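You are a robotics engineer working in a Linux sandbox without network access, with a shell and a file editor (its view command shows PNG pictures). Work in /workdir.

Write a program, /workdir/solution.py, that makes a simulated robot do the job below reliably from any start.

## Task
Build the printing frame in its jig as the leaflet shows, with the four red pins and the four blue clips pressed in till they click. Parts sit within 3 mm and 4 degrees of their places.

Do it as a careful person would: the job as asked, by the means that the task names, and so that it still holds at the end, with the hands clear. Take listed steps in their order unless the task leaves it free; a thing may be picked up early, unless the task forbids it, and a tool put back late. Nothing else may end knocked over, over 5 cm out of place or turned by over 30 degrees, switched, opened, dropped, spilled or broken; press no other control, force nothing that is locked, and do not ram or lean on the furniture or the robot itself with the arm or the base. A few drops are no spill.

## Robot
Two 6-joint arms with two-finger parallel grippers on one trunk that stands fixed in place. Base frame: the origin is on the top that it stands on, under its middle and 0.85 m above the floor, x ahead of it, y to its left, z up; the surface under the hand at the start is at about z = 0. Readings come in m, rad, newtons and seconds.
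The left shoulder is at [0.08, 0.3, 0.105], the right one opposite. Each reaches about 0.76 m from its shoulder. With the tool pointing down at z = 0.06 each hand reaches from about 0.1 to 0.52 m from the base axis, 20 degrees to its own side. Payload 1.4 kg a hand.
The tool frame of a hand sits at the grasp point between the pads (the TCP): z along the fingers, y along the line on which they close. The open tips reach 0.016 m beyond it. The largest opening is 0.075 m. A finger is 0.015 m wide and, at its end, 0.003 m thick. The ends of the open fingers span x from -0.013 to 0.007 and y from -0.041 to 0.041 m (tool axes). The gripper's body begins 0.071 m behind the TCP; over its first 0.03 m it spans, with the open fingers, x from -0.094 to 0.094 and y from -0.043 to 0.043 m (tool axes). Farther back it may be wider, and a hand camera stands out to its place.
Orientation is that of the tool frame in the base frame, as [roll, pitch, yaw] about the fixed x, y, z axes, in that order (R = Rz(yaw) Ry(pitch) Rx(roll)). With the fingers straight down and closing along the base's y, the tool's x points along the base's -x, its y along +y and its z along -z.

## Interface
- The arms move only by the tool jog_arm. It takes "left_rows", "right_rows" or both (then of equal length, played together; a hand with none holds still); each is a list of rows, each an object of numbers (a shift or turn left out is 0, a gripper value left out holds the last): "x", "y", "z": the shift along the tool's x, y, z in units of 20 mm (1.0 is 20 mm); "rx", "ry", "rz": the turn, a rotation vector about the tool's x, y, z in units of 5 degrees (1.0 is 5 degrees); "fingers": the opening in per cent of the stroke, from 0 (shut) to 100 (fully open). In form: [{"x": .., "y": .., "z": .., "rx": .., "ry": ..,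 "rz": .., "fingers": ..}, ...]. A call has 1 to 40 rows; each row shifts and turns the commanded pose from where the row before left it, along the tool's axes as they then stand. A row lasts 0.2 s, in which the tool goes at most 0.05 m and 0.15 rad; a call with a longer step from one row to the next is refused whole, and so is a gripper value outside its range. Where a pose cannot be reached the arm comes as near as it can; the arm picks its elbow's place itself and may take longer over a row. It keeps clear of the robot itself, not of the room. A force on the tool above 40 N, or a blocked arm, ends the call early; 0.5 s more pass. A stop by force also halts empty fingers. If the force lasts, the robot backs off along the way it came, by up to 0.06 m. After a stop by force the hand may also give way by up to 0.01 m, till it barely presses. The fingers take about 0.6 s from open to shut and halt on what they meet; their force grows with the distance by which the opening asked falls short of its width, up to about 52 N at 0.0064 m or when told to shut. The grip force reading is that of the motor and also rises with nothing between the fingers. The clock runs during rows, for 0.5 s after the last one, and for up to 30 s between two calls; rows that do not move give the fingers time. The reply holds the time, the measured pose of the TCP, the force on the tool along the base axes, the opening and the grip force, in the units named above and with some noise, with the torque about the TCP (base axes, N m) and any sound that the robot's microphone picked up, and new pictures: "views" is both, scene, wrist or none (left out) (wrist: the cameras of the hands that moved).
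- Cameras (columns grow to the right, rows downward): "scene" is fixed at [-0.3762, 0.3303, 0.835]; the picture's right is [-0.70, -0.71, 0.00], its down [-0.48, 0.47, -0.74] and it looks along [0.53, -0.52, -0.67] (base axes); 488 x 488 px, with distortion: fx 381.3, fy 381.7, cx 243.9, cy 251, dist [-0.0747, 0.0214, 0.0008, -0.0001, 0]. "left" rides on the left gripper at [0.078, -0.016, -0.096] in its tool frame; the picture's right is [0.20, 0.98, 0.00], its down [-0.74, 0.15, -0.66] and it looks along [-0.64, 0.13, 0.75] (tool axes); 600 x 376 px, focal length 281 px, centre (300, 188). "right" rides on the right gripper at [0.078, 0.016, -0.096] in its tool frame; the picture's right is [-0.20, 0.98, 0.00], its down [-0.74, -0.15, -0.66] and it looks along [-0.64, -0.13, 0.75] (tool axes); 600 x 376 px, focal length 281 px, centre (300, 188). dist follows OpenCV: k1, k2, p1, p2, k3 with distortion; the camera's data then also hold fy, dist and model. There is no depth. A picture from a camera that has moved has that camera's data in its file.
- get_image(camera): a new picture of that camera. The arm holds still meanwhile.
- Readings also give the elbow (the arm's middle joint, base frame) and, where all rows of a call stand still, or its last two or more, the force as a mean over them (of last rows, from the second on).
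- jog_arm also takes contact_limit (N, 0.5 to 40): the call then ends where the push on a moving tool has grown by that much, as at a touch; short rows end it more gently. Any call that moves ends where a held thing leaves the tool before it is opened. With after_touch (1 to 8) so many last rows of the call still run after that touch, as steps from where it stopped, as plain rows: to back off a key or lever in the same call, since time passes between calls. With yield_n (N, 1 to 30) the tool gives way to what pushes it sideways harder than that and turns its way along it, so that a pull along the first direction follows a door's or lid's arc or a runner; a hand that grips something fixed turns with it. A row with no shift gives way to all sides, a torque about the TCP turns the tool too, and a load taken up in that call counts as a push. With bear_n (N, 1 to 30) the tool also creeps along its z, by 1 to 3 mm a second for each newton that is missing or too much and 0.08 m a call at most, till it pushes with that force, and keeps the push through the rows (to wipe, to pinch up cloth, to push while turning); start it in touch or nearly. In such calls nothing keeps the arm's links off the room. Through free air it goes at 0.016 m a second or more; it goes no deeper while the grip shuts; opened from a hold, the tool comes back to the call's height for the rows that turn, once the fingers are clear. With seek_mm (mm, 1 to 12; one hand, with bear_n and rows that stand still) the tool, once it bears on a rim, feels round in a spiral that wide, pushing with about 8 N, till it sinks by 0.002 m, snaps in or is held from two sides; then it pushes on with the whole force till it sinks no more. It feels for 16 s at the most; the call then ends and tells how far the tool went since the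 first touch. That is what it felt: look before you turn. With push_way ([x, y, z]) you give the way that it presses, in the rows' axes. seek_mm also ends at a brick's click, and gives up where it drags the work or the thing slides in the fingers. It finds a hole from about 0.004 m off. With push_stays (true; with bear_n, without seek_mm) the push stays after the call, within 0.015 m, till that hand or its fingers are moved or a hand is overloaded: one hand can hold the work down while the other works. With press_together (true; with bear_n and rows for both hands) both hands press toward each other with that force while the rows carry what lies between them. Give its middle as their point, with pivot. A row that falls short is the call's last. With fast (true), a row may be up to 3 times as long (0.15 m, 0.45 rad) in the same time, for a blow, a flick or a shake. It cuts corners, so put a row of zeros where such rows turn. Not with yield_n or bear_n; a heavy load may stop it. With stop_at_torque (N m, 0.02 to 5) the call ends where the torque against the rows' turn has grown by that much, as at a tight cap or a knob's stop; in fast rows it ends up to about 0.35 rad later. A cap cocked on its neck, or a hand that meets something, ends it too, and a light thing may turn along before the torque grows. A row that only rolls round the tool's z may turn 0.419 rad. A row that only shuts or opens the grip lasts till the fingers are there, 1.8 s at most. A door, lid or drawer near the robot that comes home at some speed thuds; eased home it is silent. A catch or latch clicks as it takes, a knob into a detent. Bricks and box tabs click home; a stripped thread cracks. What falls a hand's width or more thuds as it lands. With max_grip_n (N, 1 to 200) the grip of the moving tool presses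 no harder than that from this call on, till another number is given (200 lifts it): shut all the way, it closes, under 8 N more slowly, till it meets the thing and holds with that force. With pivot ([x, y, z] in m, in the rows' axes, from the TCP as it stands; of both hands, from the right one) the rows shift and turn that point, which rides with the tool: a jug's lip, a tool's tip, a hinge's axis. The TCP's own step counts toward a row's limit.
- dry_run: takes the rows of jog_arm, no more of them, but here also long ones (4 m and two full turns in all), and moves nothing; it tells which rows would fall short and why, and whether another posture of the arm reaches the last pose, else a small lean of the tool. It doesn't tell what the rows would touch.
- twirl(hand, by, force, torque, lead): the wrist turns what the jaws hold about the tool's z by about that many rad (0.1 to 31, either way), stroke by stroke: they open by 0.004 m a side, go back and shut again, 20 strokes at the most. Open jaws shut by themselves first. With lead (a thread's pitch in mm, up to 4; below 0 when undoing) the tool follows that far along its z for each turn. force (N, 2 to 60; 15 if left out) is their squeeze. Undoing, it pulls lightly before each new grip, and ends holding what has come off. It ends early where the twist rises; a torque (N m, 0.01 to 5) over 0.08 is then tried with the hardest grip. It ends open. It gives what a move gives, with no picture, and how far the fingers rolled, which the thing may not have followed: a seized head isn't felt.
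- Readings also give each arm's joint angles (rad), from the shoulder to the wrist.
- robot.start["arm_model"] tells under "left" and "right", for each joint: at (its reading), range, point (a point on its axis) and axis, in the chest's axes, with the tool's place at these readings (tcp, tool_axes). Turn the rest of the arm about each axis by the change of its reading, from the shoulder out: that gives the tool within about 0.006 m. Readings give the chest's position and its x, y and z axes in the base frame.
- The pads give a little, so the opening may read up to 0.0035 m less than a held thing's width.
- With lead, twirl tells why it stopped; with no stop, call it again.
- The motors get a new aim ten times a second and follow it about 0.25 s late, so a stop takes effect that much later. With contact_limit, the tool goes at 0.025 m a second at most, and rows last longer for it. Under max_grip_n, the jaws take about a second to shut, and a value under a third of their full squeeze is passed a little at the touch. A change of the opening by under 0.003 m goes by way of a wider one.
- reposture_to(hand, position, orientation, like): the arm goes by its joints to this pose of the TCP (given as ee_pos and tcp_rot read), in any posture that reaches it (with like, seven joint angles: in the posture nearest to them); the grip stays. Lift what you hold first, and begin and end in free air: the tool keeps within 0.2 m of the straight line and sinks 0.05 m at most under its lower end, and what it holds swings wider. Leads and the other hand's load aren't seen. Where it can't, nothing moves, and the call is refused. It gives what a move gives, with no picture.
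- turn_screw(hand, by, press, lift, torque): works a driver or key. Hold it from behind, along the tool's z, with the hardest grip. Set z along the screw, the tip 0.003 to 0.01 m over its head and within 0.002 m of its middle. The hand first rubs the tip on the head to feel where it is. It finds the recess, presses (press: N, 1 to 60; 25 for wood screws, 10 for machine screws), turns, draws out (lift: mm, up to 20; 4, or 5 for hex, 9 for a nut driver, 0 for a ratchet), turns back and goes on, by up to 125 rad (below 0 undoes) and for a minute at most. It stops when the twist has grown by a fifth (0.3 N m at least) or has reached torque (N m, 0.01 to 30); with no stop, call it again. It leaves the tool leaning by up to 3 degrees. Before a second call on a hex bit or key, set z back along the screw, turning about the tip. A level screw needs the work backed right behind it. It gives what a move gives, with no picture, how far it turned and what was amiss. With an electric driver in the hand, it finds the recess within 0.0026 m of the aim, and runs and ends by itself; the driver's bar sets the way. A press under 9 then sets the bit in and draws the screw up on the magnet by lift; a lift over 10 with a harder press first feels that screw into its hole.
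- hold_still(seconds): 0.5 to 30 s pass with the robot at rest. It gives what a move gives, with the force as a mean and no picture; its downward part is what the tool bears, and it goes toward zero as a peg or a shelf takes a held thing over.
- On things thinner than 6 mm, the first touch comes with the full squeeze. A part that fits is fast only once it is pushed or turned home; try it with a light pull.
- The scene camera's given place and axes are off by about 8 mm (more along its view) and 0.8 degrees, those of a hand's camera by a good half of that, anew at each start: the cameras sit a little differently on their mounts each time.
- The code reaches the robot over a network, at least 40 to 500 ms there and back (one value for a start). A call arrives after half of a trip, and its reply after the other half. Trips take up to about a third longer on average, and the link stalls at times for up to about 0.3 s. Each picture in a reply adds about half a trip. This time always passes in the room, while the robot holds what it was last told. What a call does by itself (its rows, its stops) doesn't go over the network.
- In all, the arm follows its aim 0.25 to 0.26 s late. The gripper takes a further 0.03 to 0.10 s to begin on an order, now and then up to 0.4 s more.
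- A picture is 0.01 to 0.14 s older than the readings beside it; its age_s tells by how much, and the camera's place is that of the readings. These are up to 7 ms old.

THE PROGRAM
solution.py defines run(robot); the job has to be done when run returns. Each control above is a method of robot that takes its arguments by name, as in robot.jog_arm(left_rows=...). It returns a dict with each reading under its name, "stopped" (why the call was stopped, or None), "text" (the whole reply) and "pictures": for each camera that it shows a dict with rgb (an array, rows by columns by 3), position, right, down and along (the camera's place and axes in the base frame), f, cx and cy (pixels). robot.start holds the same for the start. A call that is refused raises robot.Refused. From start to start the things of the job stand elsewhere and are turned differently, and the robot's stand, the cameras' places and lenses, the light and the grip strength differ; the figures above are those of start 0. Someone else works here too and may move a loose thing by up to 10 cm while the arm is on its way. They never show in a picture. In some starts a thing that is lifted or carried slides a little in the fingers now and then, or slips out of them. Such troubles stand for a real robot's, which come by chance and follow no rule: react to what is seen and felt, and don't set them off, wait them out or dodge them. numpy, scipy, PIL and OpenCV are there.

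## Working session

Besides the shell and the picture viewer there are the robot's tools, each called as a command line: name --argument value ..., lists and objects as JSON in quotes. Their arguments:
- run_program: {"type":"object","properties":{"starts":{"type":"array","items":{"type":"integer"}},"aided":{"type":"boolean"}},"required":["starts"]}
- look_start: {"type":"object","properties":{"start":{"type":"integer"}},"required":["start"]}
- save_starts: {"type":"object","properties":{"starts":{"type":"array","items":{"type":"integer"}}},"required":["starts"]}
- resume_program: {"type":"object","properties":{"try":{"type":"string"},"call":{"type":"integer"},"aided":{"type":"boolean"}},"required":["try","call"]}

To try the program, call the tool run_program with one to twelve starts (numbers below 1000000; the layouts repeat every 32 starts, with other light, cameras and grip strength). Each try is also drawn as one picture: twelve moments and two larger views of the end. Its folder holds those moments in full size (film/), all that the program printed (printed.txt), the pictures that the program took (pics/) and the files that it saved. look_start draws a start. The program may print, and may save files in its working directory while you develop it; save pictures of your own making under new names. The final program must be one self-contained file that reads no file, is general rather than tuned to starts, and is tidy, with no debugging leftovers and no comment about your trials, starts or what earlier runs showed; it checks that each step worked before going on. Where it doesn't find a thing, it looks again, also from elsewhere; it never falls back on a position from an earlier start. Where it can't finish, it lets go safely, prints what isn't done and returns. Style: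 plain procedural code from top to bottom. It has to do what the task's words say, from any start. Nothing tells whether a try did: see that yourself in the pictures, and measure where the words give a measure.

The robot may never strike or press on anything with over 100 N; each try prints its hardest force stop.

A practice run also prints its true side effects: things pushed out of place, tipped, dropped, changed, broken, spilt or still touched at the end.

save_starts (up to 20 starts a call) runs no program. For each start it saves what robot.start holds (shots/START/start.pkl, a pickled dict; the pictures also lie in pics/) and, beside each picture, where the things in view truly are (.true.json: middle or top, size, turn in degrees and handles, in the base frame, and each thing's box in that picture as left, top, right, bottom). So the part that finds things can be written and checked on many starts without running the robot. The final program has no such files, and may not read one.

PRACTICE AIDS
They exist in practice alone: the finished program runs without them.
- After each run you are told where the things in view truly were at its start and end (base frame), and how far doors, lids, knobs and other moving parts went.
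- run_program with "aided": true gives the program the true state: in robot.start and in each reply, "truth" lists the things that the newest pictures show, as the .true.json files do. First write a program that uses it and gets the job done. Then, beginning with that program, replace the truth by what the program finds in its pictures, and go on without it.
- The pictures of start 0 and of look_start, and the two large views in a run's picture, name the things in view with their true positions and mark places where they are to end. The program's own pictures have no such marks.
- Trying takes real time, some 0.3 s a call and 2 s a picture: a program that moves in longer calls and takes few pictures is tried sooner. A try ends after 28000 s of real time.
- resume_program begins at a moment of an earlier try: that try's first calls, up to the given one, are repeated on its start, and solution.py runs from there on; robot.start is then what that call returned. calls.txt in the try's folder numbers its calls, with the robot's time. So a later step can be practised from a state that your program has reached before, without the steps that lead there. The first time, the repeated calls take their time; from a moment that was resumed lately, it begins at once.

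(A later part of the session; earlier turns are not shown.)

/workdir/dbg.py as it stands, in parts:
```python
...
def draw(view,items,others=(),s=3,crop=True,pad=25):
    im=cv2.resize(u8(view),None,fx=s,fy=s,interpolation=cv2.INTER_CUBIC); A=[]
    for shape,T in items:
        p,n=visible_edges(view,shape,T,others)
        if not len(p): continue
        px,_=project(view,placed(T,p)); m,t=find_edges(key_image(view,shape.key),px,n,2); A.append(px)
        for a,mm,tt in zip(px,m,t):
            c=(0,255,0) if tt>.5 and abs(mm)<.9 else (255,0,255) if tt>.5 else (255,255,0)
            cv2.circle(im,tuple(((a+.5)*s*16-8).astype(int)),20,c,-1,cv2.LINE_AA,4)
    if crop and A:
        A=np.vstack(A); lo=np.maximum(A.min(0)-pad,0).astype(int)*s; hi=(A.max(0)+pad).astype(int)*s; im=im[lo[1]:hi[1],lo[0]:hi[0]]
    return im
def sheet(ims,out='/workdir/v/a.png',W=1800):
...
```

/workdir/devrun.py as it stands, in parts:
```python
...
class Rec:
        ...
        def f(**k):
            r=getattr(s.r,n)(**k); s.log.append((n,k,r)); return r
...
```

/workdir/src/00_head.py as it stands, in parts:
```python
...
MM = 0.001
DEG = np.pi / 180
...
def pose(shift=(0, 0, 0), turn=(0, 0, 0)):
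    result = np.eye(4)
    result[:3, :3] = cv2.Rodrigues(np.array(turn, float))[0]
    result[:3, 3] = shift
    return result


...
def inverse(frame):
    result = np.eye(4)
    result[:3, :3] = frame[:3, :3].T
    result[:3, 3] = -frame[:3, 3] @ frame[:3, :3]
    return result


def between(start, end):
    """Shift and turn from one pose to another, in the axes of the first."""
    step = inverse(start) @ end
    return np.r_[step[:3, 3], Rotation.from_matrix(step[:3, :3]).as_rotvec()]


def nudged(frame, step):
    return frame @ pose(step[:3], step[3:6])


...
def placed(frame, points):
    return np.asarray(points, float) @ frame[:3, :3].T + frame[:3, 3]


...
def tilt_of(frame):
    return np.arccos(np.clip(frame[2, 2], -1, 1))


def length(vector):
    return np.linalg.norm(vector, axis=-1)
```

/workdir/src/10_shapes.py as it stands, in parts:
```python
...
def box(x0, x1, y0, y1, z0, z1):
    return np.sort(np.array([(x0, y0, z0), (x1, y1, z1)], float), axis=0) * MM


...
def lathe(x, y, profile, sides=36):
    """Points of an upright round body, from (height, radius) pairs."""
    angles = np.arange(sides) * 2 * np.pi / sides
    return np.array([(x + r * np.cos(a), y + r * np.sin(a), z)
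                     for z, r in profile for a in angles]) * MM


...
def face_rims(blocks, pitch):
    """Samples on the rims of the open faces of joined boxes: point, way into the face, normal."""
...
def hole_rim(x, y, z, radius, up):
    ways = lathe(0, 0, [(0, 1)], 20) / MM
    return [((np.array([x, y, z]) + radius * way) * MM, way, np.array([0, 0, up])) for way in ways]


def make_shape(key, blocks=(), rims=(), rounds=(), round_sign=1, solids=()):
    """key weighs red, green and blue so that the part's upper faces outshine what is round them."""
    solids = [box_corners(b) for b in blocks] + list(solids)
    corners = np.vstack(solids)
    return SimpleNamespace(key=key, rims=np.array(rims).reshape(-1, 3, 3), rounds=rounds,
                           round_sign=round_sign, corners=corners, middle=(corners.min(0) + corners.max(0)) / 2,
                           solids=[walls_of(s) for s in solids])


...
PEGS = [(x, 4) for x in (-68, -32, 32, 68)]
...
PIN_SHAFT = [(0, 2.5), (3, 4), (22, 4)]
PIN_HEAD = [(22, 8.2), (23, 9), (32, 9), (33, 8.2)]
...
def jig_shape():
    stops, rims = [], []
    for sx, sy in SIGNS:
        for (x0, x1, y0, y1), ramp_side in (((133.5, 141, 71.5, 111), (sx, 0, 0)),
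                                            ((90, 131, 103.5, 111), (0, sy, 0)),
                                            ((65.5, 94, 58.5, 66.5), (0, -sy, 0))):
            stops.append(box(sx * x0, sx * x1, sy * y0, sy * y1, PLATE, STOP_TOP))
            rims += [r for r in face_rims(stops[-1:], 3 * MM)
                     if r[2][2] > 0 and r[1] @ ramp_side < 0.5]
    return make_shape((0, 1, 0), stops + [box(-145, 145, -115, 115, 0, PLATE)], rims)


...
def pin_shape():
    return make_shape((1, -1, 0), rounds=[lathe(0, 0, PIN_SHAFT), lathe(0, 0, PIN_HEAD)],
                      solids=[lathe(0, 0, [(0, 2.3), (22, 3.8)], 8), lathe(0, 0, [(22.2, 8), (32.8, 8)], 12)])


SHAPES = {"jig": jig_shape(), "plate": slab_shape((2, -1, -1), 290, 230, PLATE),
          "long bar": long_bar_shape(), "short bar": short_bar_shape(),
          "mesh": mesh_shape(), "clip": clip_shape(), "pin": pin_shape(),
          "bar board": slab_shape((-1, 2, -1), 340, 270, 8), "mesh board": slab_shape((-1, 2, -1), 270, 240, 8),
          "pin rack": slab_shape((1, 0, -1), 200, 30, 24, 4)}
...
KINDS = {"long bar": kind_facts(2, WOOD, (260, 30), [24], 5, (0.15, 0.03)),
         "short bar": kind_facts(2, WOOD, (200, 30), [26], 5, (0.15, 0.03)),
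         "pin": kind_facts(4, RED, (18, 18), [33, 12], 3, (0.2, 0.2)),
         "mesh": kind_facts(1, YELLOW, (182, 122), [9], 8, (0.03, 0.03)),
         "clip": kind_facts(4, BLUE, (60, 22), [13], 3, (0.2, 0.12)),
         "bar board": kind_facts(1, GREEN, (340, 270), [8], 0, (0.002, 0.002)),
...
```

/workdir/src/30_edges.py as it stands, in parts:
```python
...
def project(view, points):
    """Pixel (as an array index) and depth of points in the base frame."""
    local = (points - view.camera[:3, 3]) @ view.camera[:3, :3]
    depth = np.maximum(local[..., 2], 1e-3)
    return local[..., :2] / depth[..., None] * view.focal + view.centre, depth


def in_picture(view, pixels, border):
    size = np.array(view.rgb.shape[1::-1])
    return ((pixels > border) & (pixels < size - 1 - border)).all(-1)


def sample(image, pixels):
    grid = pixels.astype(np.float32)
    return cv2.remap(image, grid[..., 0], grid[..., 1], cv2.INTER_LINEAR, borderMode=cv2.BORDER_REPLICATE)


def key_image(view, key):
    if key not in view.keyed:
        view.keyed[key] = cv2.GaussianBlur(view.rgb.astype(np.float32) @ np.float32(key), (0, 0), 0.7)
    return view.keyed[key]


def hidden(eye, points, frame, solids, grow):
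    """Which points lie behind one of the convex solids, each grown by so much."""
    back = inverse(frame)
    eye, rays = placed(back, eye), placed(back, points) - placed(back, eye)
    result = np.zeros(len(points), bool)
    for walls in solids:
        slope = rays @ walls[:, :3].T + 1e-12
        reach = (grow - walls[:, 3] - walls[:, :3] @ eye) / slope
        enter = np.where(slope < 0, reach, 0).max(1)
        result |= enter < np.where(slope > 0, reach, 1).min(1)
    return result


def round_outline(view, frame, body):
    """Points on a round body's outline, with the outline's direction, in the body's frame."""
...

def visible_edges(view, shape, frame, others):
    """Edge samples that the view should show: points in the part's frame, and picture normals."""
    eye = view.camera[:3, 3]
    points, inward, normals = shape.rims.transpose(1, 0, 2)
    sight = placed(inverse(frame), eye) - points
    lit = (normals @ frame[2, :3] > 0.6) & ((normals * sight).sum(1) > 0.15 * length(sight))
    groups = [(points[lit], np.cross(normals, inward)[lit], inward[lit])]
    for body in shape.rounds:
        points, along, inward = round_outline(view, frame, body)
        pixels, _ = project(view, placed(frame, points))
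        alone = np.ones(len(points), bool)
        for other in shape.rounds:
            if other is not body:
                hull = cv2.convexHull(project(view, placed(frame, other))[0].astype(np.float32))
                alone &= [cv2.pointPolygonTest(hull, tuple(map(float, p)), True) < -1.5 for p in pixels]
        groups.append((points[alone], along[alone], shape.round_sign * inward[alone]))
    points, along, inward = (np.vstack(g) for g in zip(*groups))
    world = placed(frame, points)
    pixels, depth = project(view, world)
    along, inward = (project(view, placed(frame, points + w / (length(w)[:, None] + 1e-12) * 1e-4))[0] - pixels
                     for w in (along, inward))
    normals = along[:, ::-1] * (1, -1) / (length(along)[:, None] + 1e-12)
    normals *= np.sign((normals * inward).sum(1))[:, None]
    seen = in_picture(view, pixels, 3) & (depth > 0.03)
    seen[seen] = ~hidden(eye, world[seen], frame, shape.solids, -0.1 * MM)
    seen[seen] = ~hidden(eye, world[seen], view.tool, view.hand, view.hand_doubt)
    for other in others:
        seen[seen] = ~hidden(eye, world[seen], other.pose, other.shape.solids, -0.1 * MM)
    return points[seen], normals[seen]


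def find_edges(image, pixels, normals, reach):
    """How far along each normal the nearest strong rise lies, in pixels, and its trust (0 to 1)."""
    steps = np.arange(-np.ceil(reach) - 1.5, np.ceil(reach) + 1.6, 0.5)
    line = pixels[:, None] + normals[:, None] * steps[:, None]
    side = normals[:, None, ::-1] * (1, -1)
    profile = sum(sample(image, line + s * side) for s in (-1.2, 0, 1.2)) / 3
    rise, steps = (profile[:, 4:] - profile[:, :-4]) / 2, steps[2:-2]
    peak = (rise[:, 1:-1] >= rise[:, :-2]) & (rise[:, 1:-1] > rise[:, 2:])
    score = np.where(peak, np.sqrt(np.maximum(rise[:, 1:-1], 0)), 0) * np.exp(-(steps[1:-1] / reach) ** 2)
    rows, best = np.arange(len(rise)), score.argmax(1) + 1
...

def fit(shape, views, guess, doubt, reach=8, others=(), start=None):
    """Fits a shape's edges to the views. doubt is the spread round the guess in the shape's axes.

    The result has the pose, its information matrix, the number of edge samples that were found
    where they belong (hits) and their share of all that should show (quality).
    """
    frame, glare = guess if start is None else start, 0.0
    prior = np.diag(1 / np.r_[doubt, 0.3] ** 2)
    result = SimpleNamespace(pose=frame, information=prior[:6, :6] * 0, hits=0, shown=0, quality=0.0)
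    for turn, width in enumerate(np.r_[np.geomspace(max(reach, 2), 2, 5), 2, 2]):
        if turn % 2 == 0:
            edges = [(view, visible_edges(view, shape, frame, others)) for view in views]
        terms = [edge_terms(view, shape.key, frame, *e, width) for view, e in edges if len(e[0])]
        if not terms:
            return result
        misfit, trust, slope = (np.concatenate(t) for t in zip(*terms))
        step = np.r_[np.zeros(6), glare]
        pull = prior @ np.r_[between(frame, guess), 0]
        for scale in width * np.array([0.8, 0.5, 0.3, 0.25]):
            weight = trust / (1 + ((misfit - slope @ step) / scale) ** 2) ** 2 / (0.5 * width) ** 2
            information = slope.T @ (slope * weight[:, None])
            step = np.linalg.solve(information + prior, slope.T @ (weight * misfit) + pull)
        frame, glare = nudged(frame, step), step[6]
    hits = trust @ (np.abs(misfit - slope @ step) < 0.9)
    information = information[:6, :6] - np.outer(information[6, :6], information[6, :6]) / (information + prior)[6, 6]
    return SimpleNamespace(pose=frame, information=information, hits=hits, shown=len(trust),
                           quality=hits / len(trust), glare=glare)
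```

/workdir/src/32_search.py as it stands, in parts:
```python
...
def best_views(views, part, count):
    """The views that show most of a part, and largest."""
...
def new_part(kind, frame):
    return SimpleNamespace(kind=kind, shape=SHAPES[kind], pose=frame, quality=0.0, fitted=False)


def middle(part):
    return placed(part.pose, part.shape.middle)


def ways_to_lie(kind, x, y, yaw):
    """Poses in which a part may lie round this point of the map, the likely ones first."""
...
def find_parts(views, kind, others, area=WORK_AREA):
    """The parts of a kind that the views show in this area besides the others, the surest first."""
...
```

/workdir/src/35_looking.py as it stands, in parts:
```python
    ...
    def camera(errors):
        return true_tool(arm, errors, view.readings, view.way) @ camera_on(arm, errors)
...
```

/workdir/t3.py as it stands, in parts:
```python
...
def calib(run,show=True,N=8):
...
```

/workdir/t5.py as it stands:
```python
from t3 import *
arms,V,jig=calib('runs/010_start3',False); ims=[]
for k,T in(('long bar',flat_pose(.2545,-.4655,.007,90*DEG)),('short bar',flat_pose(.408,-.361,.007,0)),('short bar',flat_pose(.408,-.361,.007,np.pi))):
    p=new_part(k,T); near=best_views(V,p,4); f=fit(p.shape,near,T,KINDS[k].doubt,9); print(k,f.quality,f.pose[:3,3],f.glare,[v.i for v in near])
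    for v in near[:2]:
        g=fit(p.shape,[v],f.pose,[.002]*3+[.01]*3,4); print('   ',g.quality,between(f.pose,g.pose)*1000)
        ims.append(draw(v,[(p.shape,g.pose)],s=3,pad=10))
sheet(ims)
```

View /workdir/v/a.png

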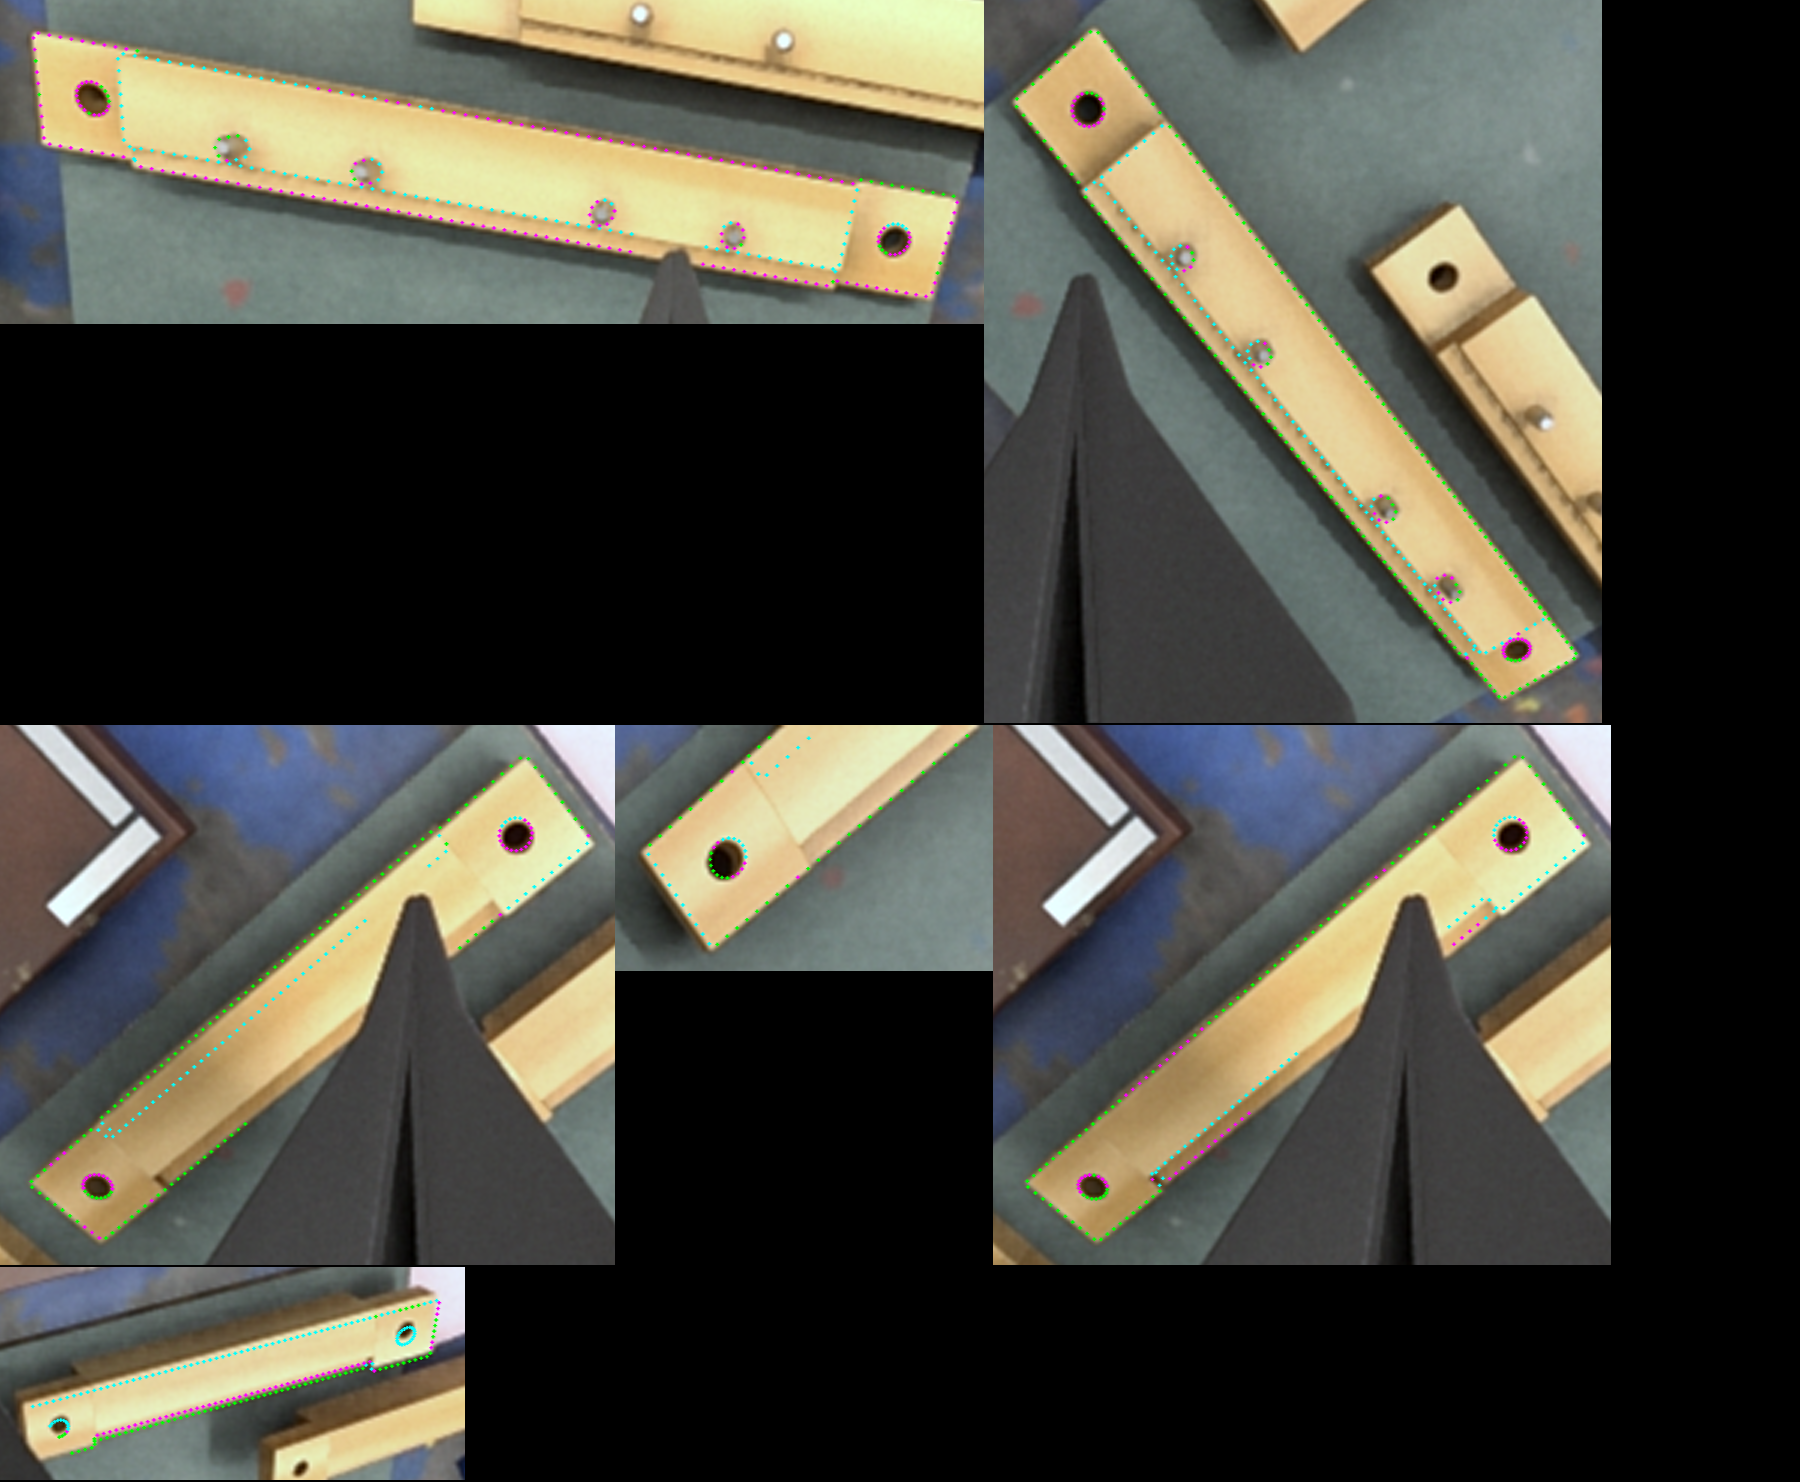

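```bash
cd /workdir; export OMP_NUM_THREADS=1; python3 - <<'E'
s=open('src/30_edges.py').read()
a=s.index('def key_image'); b=s.index('def hidden')
s=s[:a]+'''def smoothed(view):
    if "smooth" not in view.keyed:
        view.keyed["smooth"] = cv2.GaussianBlur(view.rgb, (0, 0), 0.6)
    return view.keyed["smooth"]


'''+s[b:]
a=s.index('def visible_edges'); b=s.index('def fit(')
s=s[:a]+'''def visible_edges(view, shape, frame, others):
    """Edge samples that the view should show: points in the part's frame, normals in the picture,
    and the change of colour that is expected along these.

    On the outline that is the part's own colour; within it, upper faces are the brighter ones.
    """
    eye = view.camera[:3, 3]
    points, inward, normals = shape.rims.transpose(1, 0, 2)
    sight = placed(inverse(frame), eye) - points
    facing = (normals * sight).sum(1) > 0.12 * length(sight)
    groups = [(points[facing], np.cross(normals, inward)[facing], inward[facing], normals[facing] @ frame[2, :3])]
    for body in shape.rounds:
        points, along, inward = round_outline(view, frame, body)
        groups.append((points, along, inward, np.full(len(points), np.nan)))
    points, along, inward, upward = (np.concatenate(g) for g in zip(*groups))
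    world = placed(frame, points)
    pixels, depth = project(view, world)
    along, inward = (project(view, placed(frame, points + w / (length(w)[:, None] + 1e-12) * 1e-4))[0] - pixels
                     for w in (along, inward))
    normals = along[:, ::-1] * (1, -1) / (length(along)[:, None] + 1e-12)
    normals *= np.sign((normals * inward).sum(1))[:, None]
    seen = in_picture(view, pixels, 3) & (depth > 0.03)
    seen[seen] = ~hidden(eye, world[seen], frame, shape.solids, -0.1 * MM)
    seen[seen] = ~hidden(eye, world[seen], view.tool, view.hand, view.hand_doubt)
    near = [other for other in others if length(middle(other) - frame[:3, 3]) < other.shape.size + shape.size + 0.05]
    for other in near:
        seen[seen] = ~hidden(eye, world[seen], other.pose, other.shape.solids, -0.1 * MM)
    points, normals, upward = points[seen], normals[seen], upward[seen]
    beyond = placed(view.camera, np.c_[(pixels[seen] - normals - view.centre) / view.focal, np.ones(len(points))])
    inner = hidden(eye, beyond, frame, shape.solids, 0)
    for other in near:
        if other.shape.key == shape.key:
            inner |= hidden(eye, beyond, other.pose, other.shape.solids, 0)
    is_round = np.isnan(upward)
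    keys = np.where(inner[:, None], (1, 1, 1), shape.key)
    keys[is_round] = np.multiply(shape.key, shape.round_sign)
    used = np.where(is_round, inner == (shape.round_sign < 0), ~inner | (upward > 0.6))
    return points[used], normals[used], keys[used] / length(keys[used])[:, None]


def find_edges(view, pixels, normals, keys, reach):
    """How far along each normal the nearest strong change of the expected kind lies, in pixels,
    its trust (0 to 1), and how much of it is a rise in brightness (-1 to 1)."""
    steps = np.arange(-np.ceil(reach) - 1.5, np.ceil(reach) + 1.6, 0.5)
    line = pixels[:, None] + normals[:, None] * steps[:, None]
    side = normals[:, None, ::-1] * (1, -1)
    profile = sum(sample(smoothed(view), line + s * side) for s in (-1.2, 0, 1.2)) / 3
    change, steps = (profile[:, 4:] - profile[:, :-4]) / 2, steps[2:-2]
    rise, wanted = length(change), np.einsum("nsc,nc->ns", change, keys)
    worth = np.minimum(rise, 5 * wanted)
    peak = (rise[:, 1:-1] >= rise[:, :-2]) & (rise[:, 1:-1] > rise[:, 2:])
    score = np.where(peak, np.sqrt(np.clip(worth[:, 1:-1], 0, 40)), 0) * np.exp(-(steps[1:-1] / reach) ** 2)
    rows, best = np.arange(len(rise)), score.argmax(1) + 1
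    before, top, after = (rise[rows, best + k] for k in (-1, 0, 1))
    fine = np.clip((after - before) / np.maximum(2 * top - before - after, 1e-3) / 2, -0.5, 0.5)
    trust = np.clip((worth[rows, best] - 3) / 7, 0, 1) * (score.max(1) > 0)
    return steps[best] + 0.5 * fine, trust, change[rows, best].mean(1) * 3 ** 0.5 / (top + 1e-3)


def edge_terms(view, frame, points, normals, keys, reach):
    """Misfit of each edge sample, its trust, and its slope for a step of the part and for glare."""
    pixels, depth = project(view, placed(frame, points))
    misfit, trust, brighter = find_edges(view, pixels, normals, keys, reach)
    lean = -(normals * (pixels - view.centre)).sum(1)
    pull = np.c_[normals * view.focal, lean] / depth[:, None] @ view.camera[:3, :3].T @ frame[:3, :3]
    return misfit, trust, np.c_[pull, np.cross(points, pull), -brighter]


'''+s[b:]
s=s.replace("edge_terms(view, shape.key, frame, *e, width)","edge_terms(view, frame, *e, width)")
open('src/30_edges.py','w').write(s)
s=open('src/10_shapes.py').read()
s=s.replace("middle=(corners.min(0) + corners.max(0)) / 2,","middle=(corners.min(0) + corners.max(0)) / 2,\n                           size=length(np.ptp(corners, axis=0)) / 2,")
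s=s.replace('''solids=[lathe(0, 0, [(0, 2.3), (22, 3.8)], 8), lathe(0, 0, [(22.2, 8), (32.8, 8)], 12)])''','''solids=[lathe(0, 0, PIN_SHAFT, 12), lathe(0, 0, PIN_HEAD, 18)])''')
s=s.replace("return make_shape((0, 1, 0), stops","return make_shape((1, 1, 1), stops")
open('src/10_shapes.py','w').write(s)
s=open('dbg.py').read()
s=s.replace("p,n=visible_edges","p,n,k=visible_edges").replace("m,t=find_edges(key_image(view,shape.key),px,n,2)","m,t,_=find_edges(view,px,n,k,2)")
open('dbg.py','w').write(s)
E
python3 t3.py runs/010_start3 | grep -v sd;  python3 t5.py
```

```text
010_start3 right 0.99/103 0.96/134 0.98/118 0.98/159 0.98/102 0.98/112 X 0.95/103 2.3s
   res [0.31 0.2  0.58 2.47 3.96 1.04] jig [ 0.3077 -0.1554] 89.57
010_start3 left 1.00/112 1.00/115 0.98/116 1.00/117 0.99/147 0.87/111 1.00/109 X 2.1s
   res [0.24 0.25 0.32 2.93 2.3  0.71] jig [ 0.3077 -0.1554] 89.57
long bar 0.7275692300796128 [ 0.2542 -0.4655  0.007 ] -0.00028923289618891556 [14, 13, 16, 25]
    0.9283530756021102 [-0.6628 -0.2323  0.9909 -4.9295  3.0366  0.8327]
    0.9509045470827072 [ 0.5901  0.0188  0.4121 -0.4484 -0.5577  0.1466]
short bar 0.47531541267046923 [ 0.4091 -0.3603  0.0073] -0.214120055275505 [12, 13, 2, 25]
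    0.5305360189712229 [-0.4295 -0.7779 -0.7974 -1.6477 -0.8754  5.0729]
    0.75553631466513 [-1.288   1.019  -1.1218 -1.2856 -1.0181  9.2456]
short bar 0.7541227584909591 [ 0.4098 -0.3618  0.0062] 0.17288439543943815 [12, 2, 25, 13]
    0.9948979591836735 [1.0976 0.5909 0.512  0.8737 1.5315 4.6253]
    0.8182364979721112 [-0.1749 -0.3426  0.2598  2.8245  4.0063  6.6359]
```

View /workdir/v/a.png

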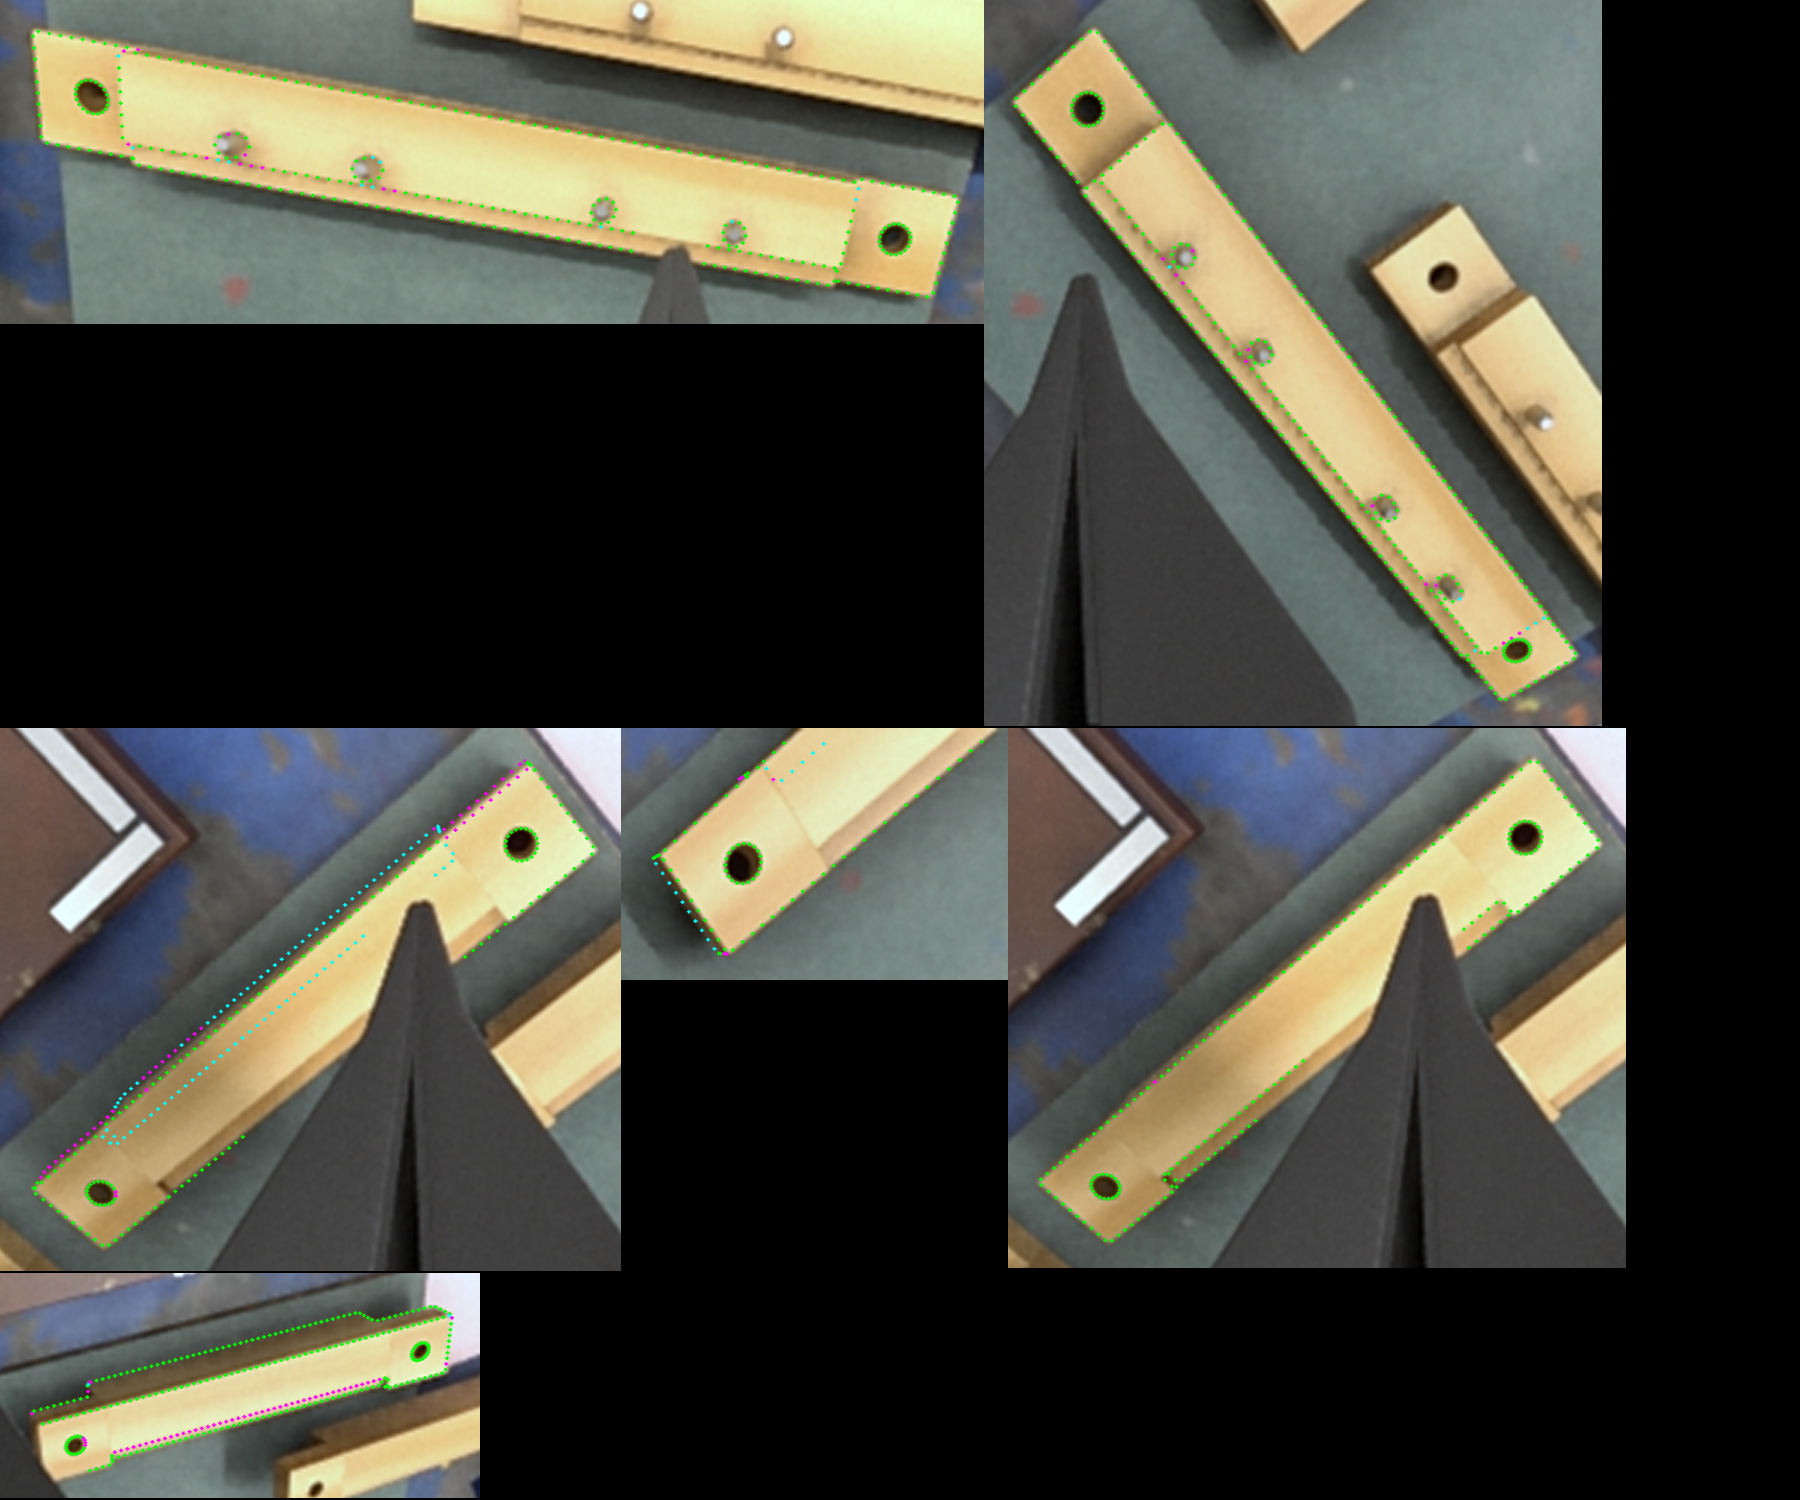

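```bash
cd /workdir; export OMP_NUM_THREADS=1; python3 - <<'E'
s=open('src/30_edges.py').read()
a=s.index('def edge_terms')
s=s[:a]+'''def edge_terms(view, frame, edges, shift, reach):
    """Misfit of each edge sample, its trust, and its slopes: for a step of the part, glare, a shift of the picture."""
    points, normals, keys = edges
    pixels, depth = project(view, placed(frame, points))
    misfit, trust, brighter = find_edges(view, pixels + shift, normals, keys, reach)
    lean = -(normals * (pixels - view.centre)).sum(1)
    pull = np.c_[normals * view.focal, lean] / depth[:, None] @ view.camera[:3, :3].T @ frame[:3, :3]
    return misfit + normals @ shift, trust, np.c_[pull, np.cross(points, pull), -brighter], normals


def fit(shape, views, guess, doubt, reach=8, others=()):
    """Fits a shape's edges to the views. doubt is the spread round the guess in the shape's axes.

    The result has the pose, its information matrix, the number of edge samples that were found
    where they belong (hits) and their share of all that should show (quality). Several views may
    each be a little shifted, as the camera's pose is not known exactly.
    """
    frame, step = guess, np.zeros(7 + 2 * len(views))
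    prior = np.diag(1 / np.r_[doubt, 0.3, np.full(2 * len(views), 0.4 if len(views) > 1 else 0.001)] ** 2)
    for turn, width in enumerate(np.r_[np.geomspace(max(reach, 2), 2, 5), 2, 2]):
        if turn % 2 == 0:
            edges = [visible_edges(view, shape, frame, others) for view in views]
        terms = []
        for k, view in enumerate(views):
            if len(edges[k][0]):
                misfit, trust, slope, normals = edge_terms(view, frame, edges[k], step[7 + 2 * k:9 + 2 * k], width)
                terms.append((misfit, trust, np.c_[slope, np.kron(np.eye(len(views))[k], normals)]))
        if not terms:
            return SimpleNamespace(pose=guess, information=np.zeros((6, 6)), hits=0, quality=0.0)
        misfit, trust, slope = (np.concatenate(t) for t in zip(*terms))
        step[:6] = 0
        pull = prior[:, :6] @ between(frame, guess)
        for scale in width * np.array([0.8, 0.5, 0.3, 0.25]):
            weight = trust / (1 + ((misfit - slope @ step) / scale) ** 2) ** 2 / (0.5 * width) ** 2
            information = slope.T @ (slope * weight[:, None])
            step = np.linalg.solve(information + prior, slope.T @ (weight * misfit) + pull)
        frame = nudged(frame, step)
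    hits = trust @ (np.abs(misfit - slope @ step) < 0.9)
    shared = information[:6, 6:] @ np.linalg.solve((information + prior)[6:, 6:], information[6:, :6])
    return SimpleNamespace(pose=frame, information=information[:6, :6] - shared, hits=hits, quality=hits / len(trust))
'''
open('src/30_edges.py','w').write(s)
E
cat > t5.py <<'E'
from t3 import *
ims=[]
for run,items in (('runs/010_start3',[('pin',(.1786,.2518)),('pin',(.5286,.1221)),('pin',(.2195,.2142)),('mesh',(.428,.138)),('pin rack',(.2856,.1398))]),('runs/010_start19',[('pin',(.199,-.0217)),('pin',(.4618,-.034))])):
  arms,V,jig=calib(run,False)
  for k,xy in items:
    G=ways_to_lie(k,*xy,np.pi/2); near=best_views(V,new_part(k,G[0]),4); f=max((fit(SHAPES[k],near,g,KINDS[k].doubt,9) for g in G),key=lambda f:f.quality); print(k,f.quality,f.pose[:3,3],tilt_of(f.pose)/DEG)
    for v in near[:2 if k!='pin rack' else 1]:
        g=fit(SHAPES[k],[v],f.pose,[.002]*3+[.01]*3,4)
        ims.append(draw(v,[(SHAPES[k],g.pose)],s=7 if k=='pin' else 2,pad=8))
sheet(ims)
E
python3 t5.py
```

```text
pin 0.9423076923076923 [0.179  0.2508 0.0362] 176.70629074806587
pin 0.7613067125183813 [0.528  0.1219 0.0014] 2.2769118087144475
pin 0.75 [0.2205 0.231  0.0087] 88.35974442436559
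mesh 0.8116327152585151 [0.4276 0.1383 0.0085] 0.3107242307400868
pin rack 0.9494442967250514 [0.2866 0.1402 0.0068] 0.026384026999310767
pin 0.8770053475935828 [ 0.1943 -0.0351  0.0046] 60.51389361060248
pin 0.8018018018018018 [ 0.4625 -0.0343 -0.0001] 2.264354569635196
```

View /workdir/v/a.png

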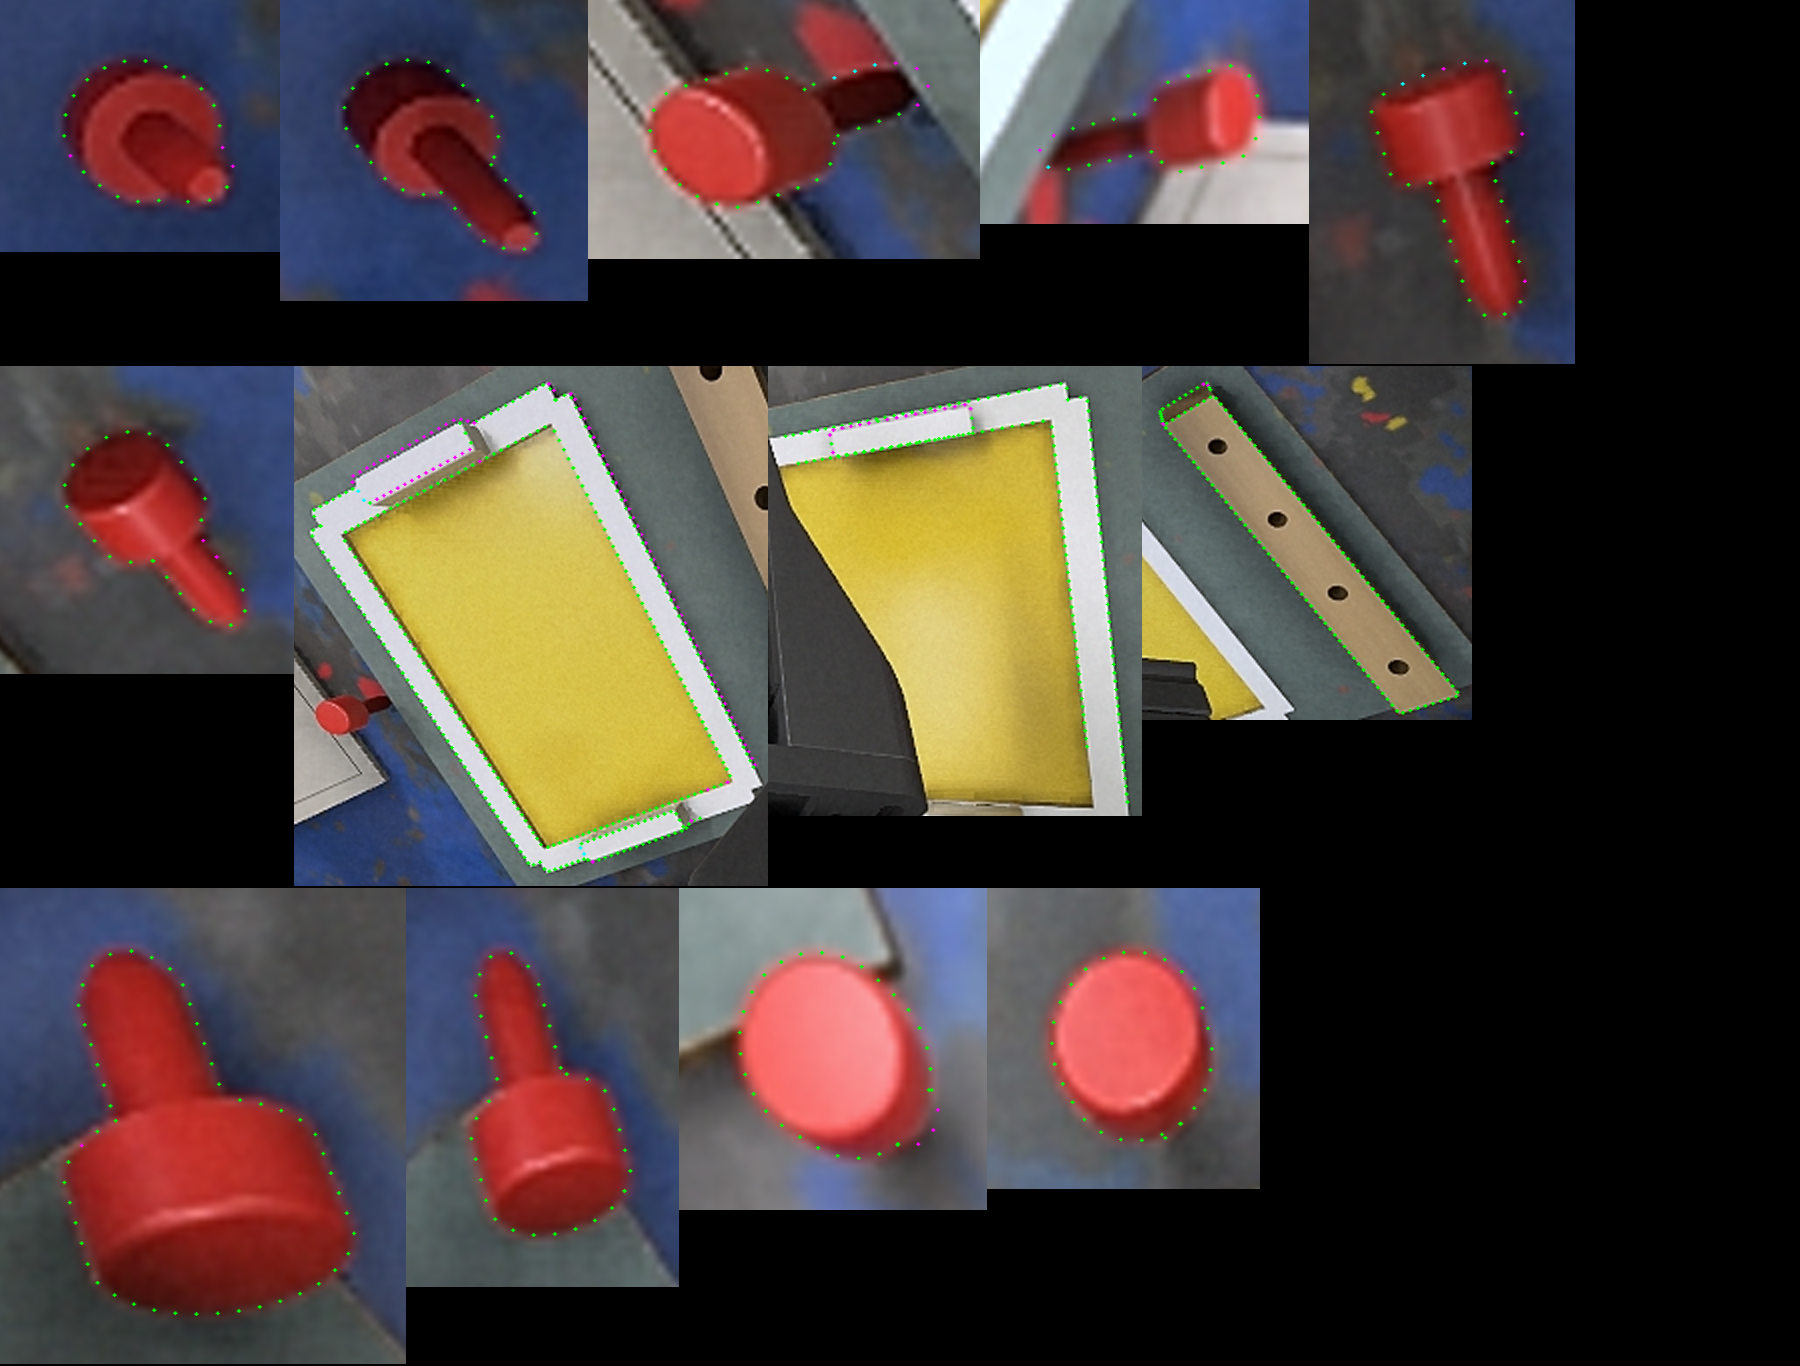

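```bash
cd /workdir; export OMP_NUM_THREADS=1; cat > t5.py <<'E'
from t3 import *
def mesh(p):
    L,W,rw,h,t0,t1,tl,th,nt=p
    rim=[box(-L+nt,L-nt,(W-rw)*s,W*s,0,h) for s in(1,-1)]+[box((L-rw)*s,L*s,-W+nt,W-nt,0,h) for s in(1,-1)]+[box(t0*s,t1*s,-tl,tl,h,th) for s in(1,-1)]
    return make_shape((0,0,1),rim+[box(-L+rw,L-rw,-W+rw,W-rw,.5,1)],face_rims(rim,4*MM))
def pin(p):
    r,rt,tp,hb,ht,R,c=p; A=[(0,rt),(tp,r),(hb,r)];B=[(hb,R-c),(hb+c,R),(ht-c,R),(ht,R-c)]
    return make_shape((1,-1,0),rounds=[lathe(0,0,A),lathe(0,0,B)],solids=[lathe(0,0,A,12),lathe(0,0,B,18)])
def lb(p):
    e,w,lap,sh,rf,rb,H,pv,pr,ph,hr=p
    blocks=[box(-e,e,-w,w,0,lap),box(-sh,sh,-w,w,lap,rf),box(-sh,sh,-w,rb,rf,H)]; rims=face_rims(blocks,3*MM)
    for x in(-115,115): rims+=hole_rim(x,0,lap,hr,1)
    P=[(H,pr),(H+ph-2.5,pr),(H+ph,pr-1.2)]
    return make_shape((1,0,-1),blocks,rims,[lathe(x,pv,P) for x,y in PEGS],-1,[lathe(x,pv,P,8) for x,y in PEGS])
def sb(p):
    e,w,lap,sh,rf,rb,H,re=p
    blocks=[box(-sh,sh,-w,w,0,min(lap,rf)),box(-e,e,-w,w,lap,rf),box(-e,e,-w,rb,rf,H),box(re,e,rb,w,rf,H),box(-re,-e,rb,w,rf,H)]; rims=face_rims(blocks,3*MM)
    for x in(-85,85): rims+=hole_rim(x,0,H,4.5,1)
    return make_shape((1,0,-1),blocks,rims)
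def clip(p):
    e,w,H,hx,hr=p; blocks=[box(-e,e,-w,w,0,H)]; rims=face_rims(blocks,2*MM)
    for x in(-hx,hx): rims+=hole_rim(x,0,H,hr,1)
    return make_shape((-1,0,1),blocks,rims)
M={'mesh':(mesh,[105,75,14,3,92,104,30,15,7]),'pin':(pin,[4,2.5,3,22,33,9,.8]),'long bar':(lb,[130,15,12,99,20,9,24,4,3,8,4.5]),'short bar':(sb,[100,15,12,69,20,9,24,69]),'clip':(clip,[30,11,10,18,3.75])}
O={k:[] for k in M}
for run in('runs/010_start3','runs/010_start19'):
    arms,V,jig=calib(run,False)
    for k in M:
        for p in find_parts(V,k,[])[:KINDS[k].count]:
            if p.quality>.7: O[k].append([p.pose,best_views(V,p,6)])
def score(sh,obs):
    S=N=0
    for T,vs in obs:
        T=fit(sh,vs,T,[.002]*3+[.02]*3,2).pose
        for v in vs:
            e=visible_edges(v,sh,T,())
            if len(e[0])<10: continue
            m,t,s,n=edge_terms(v,T,e,np.zeros(2),2); A=np.c_[n,s[:,6]]; w=t/(1+m**2)
            for i in range(3): x=np.linalg.solve(A.T@(A*w[:,None])+np.diag([.5,.5,20]),A.T@(w*m)); w=t/(1+((m-A@x)/.5)**2)**2
            S+=(t/(1+((m-A@x)/.4)**2)).sum();N+=len(t)
    return S/N
for k in sys.argv[1:]:
    f,p=M[k]; p=np.array(p,float); best=score(f(p),O[k]); print(k,len(O[k]),best)
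    for d in(.8,.4,.4,.2):
        for i in range(len(p)):
            for s in(d,-d):
                q=p.copy();q[i]+=s
                if q.min()<0: continue
                b=score(f(q),O[k])
                if b>best+.001: best,p=b,q; break
    print('  ',p,best)
E
(python3 t5.py mesh pin clip > o1.txt &  python3 t5.py "long bar" "short bar" > o2.txt; wait); cat o1.txt o2.txt
```

```text
mesh 2 0.6627737136625589
   [105.   75.   13.8   3.8  91.2 104.8  28.8  15.    7. ] 0.7336332138504847
pin 7 0.6385222870217713
   [ 3.8  2.1  3.8 21.6 32.8  8.8  0.6] 0.7279600037608221
clip 8 0.762830708431684
   [30.   11.    9.   18.    3.35] 0.8170926470760622
long bar 4 0.6526059676234507
   [130.   15.   11.6  99.4  19.6   8.2  23.4   3.2   3.    8.4   4.3] 0.7924191055671566
short bar 3 0.6287683114134665
   [99.6 14.6 12.  69.4 20.   8.2 23.8 69.4] 0.6690924083212653
```

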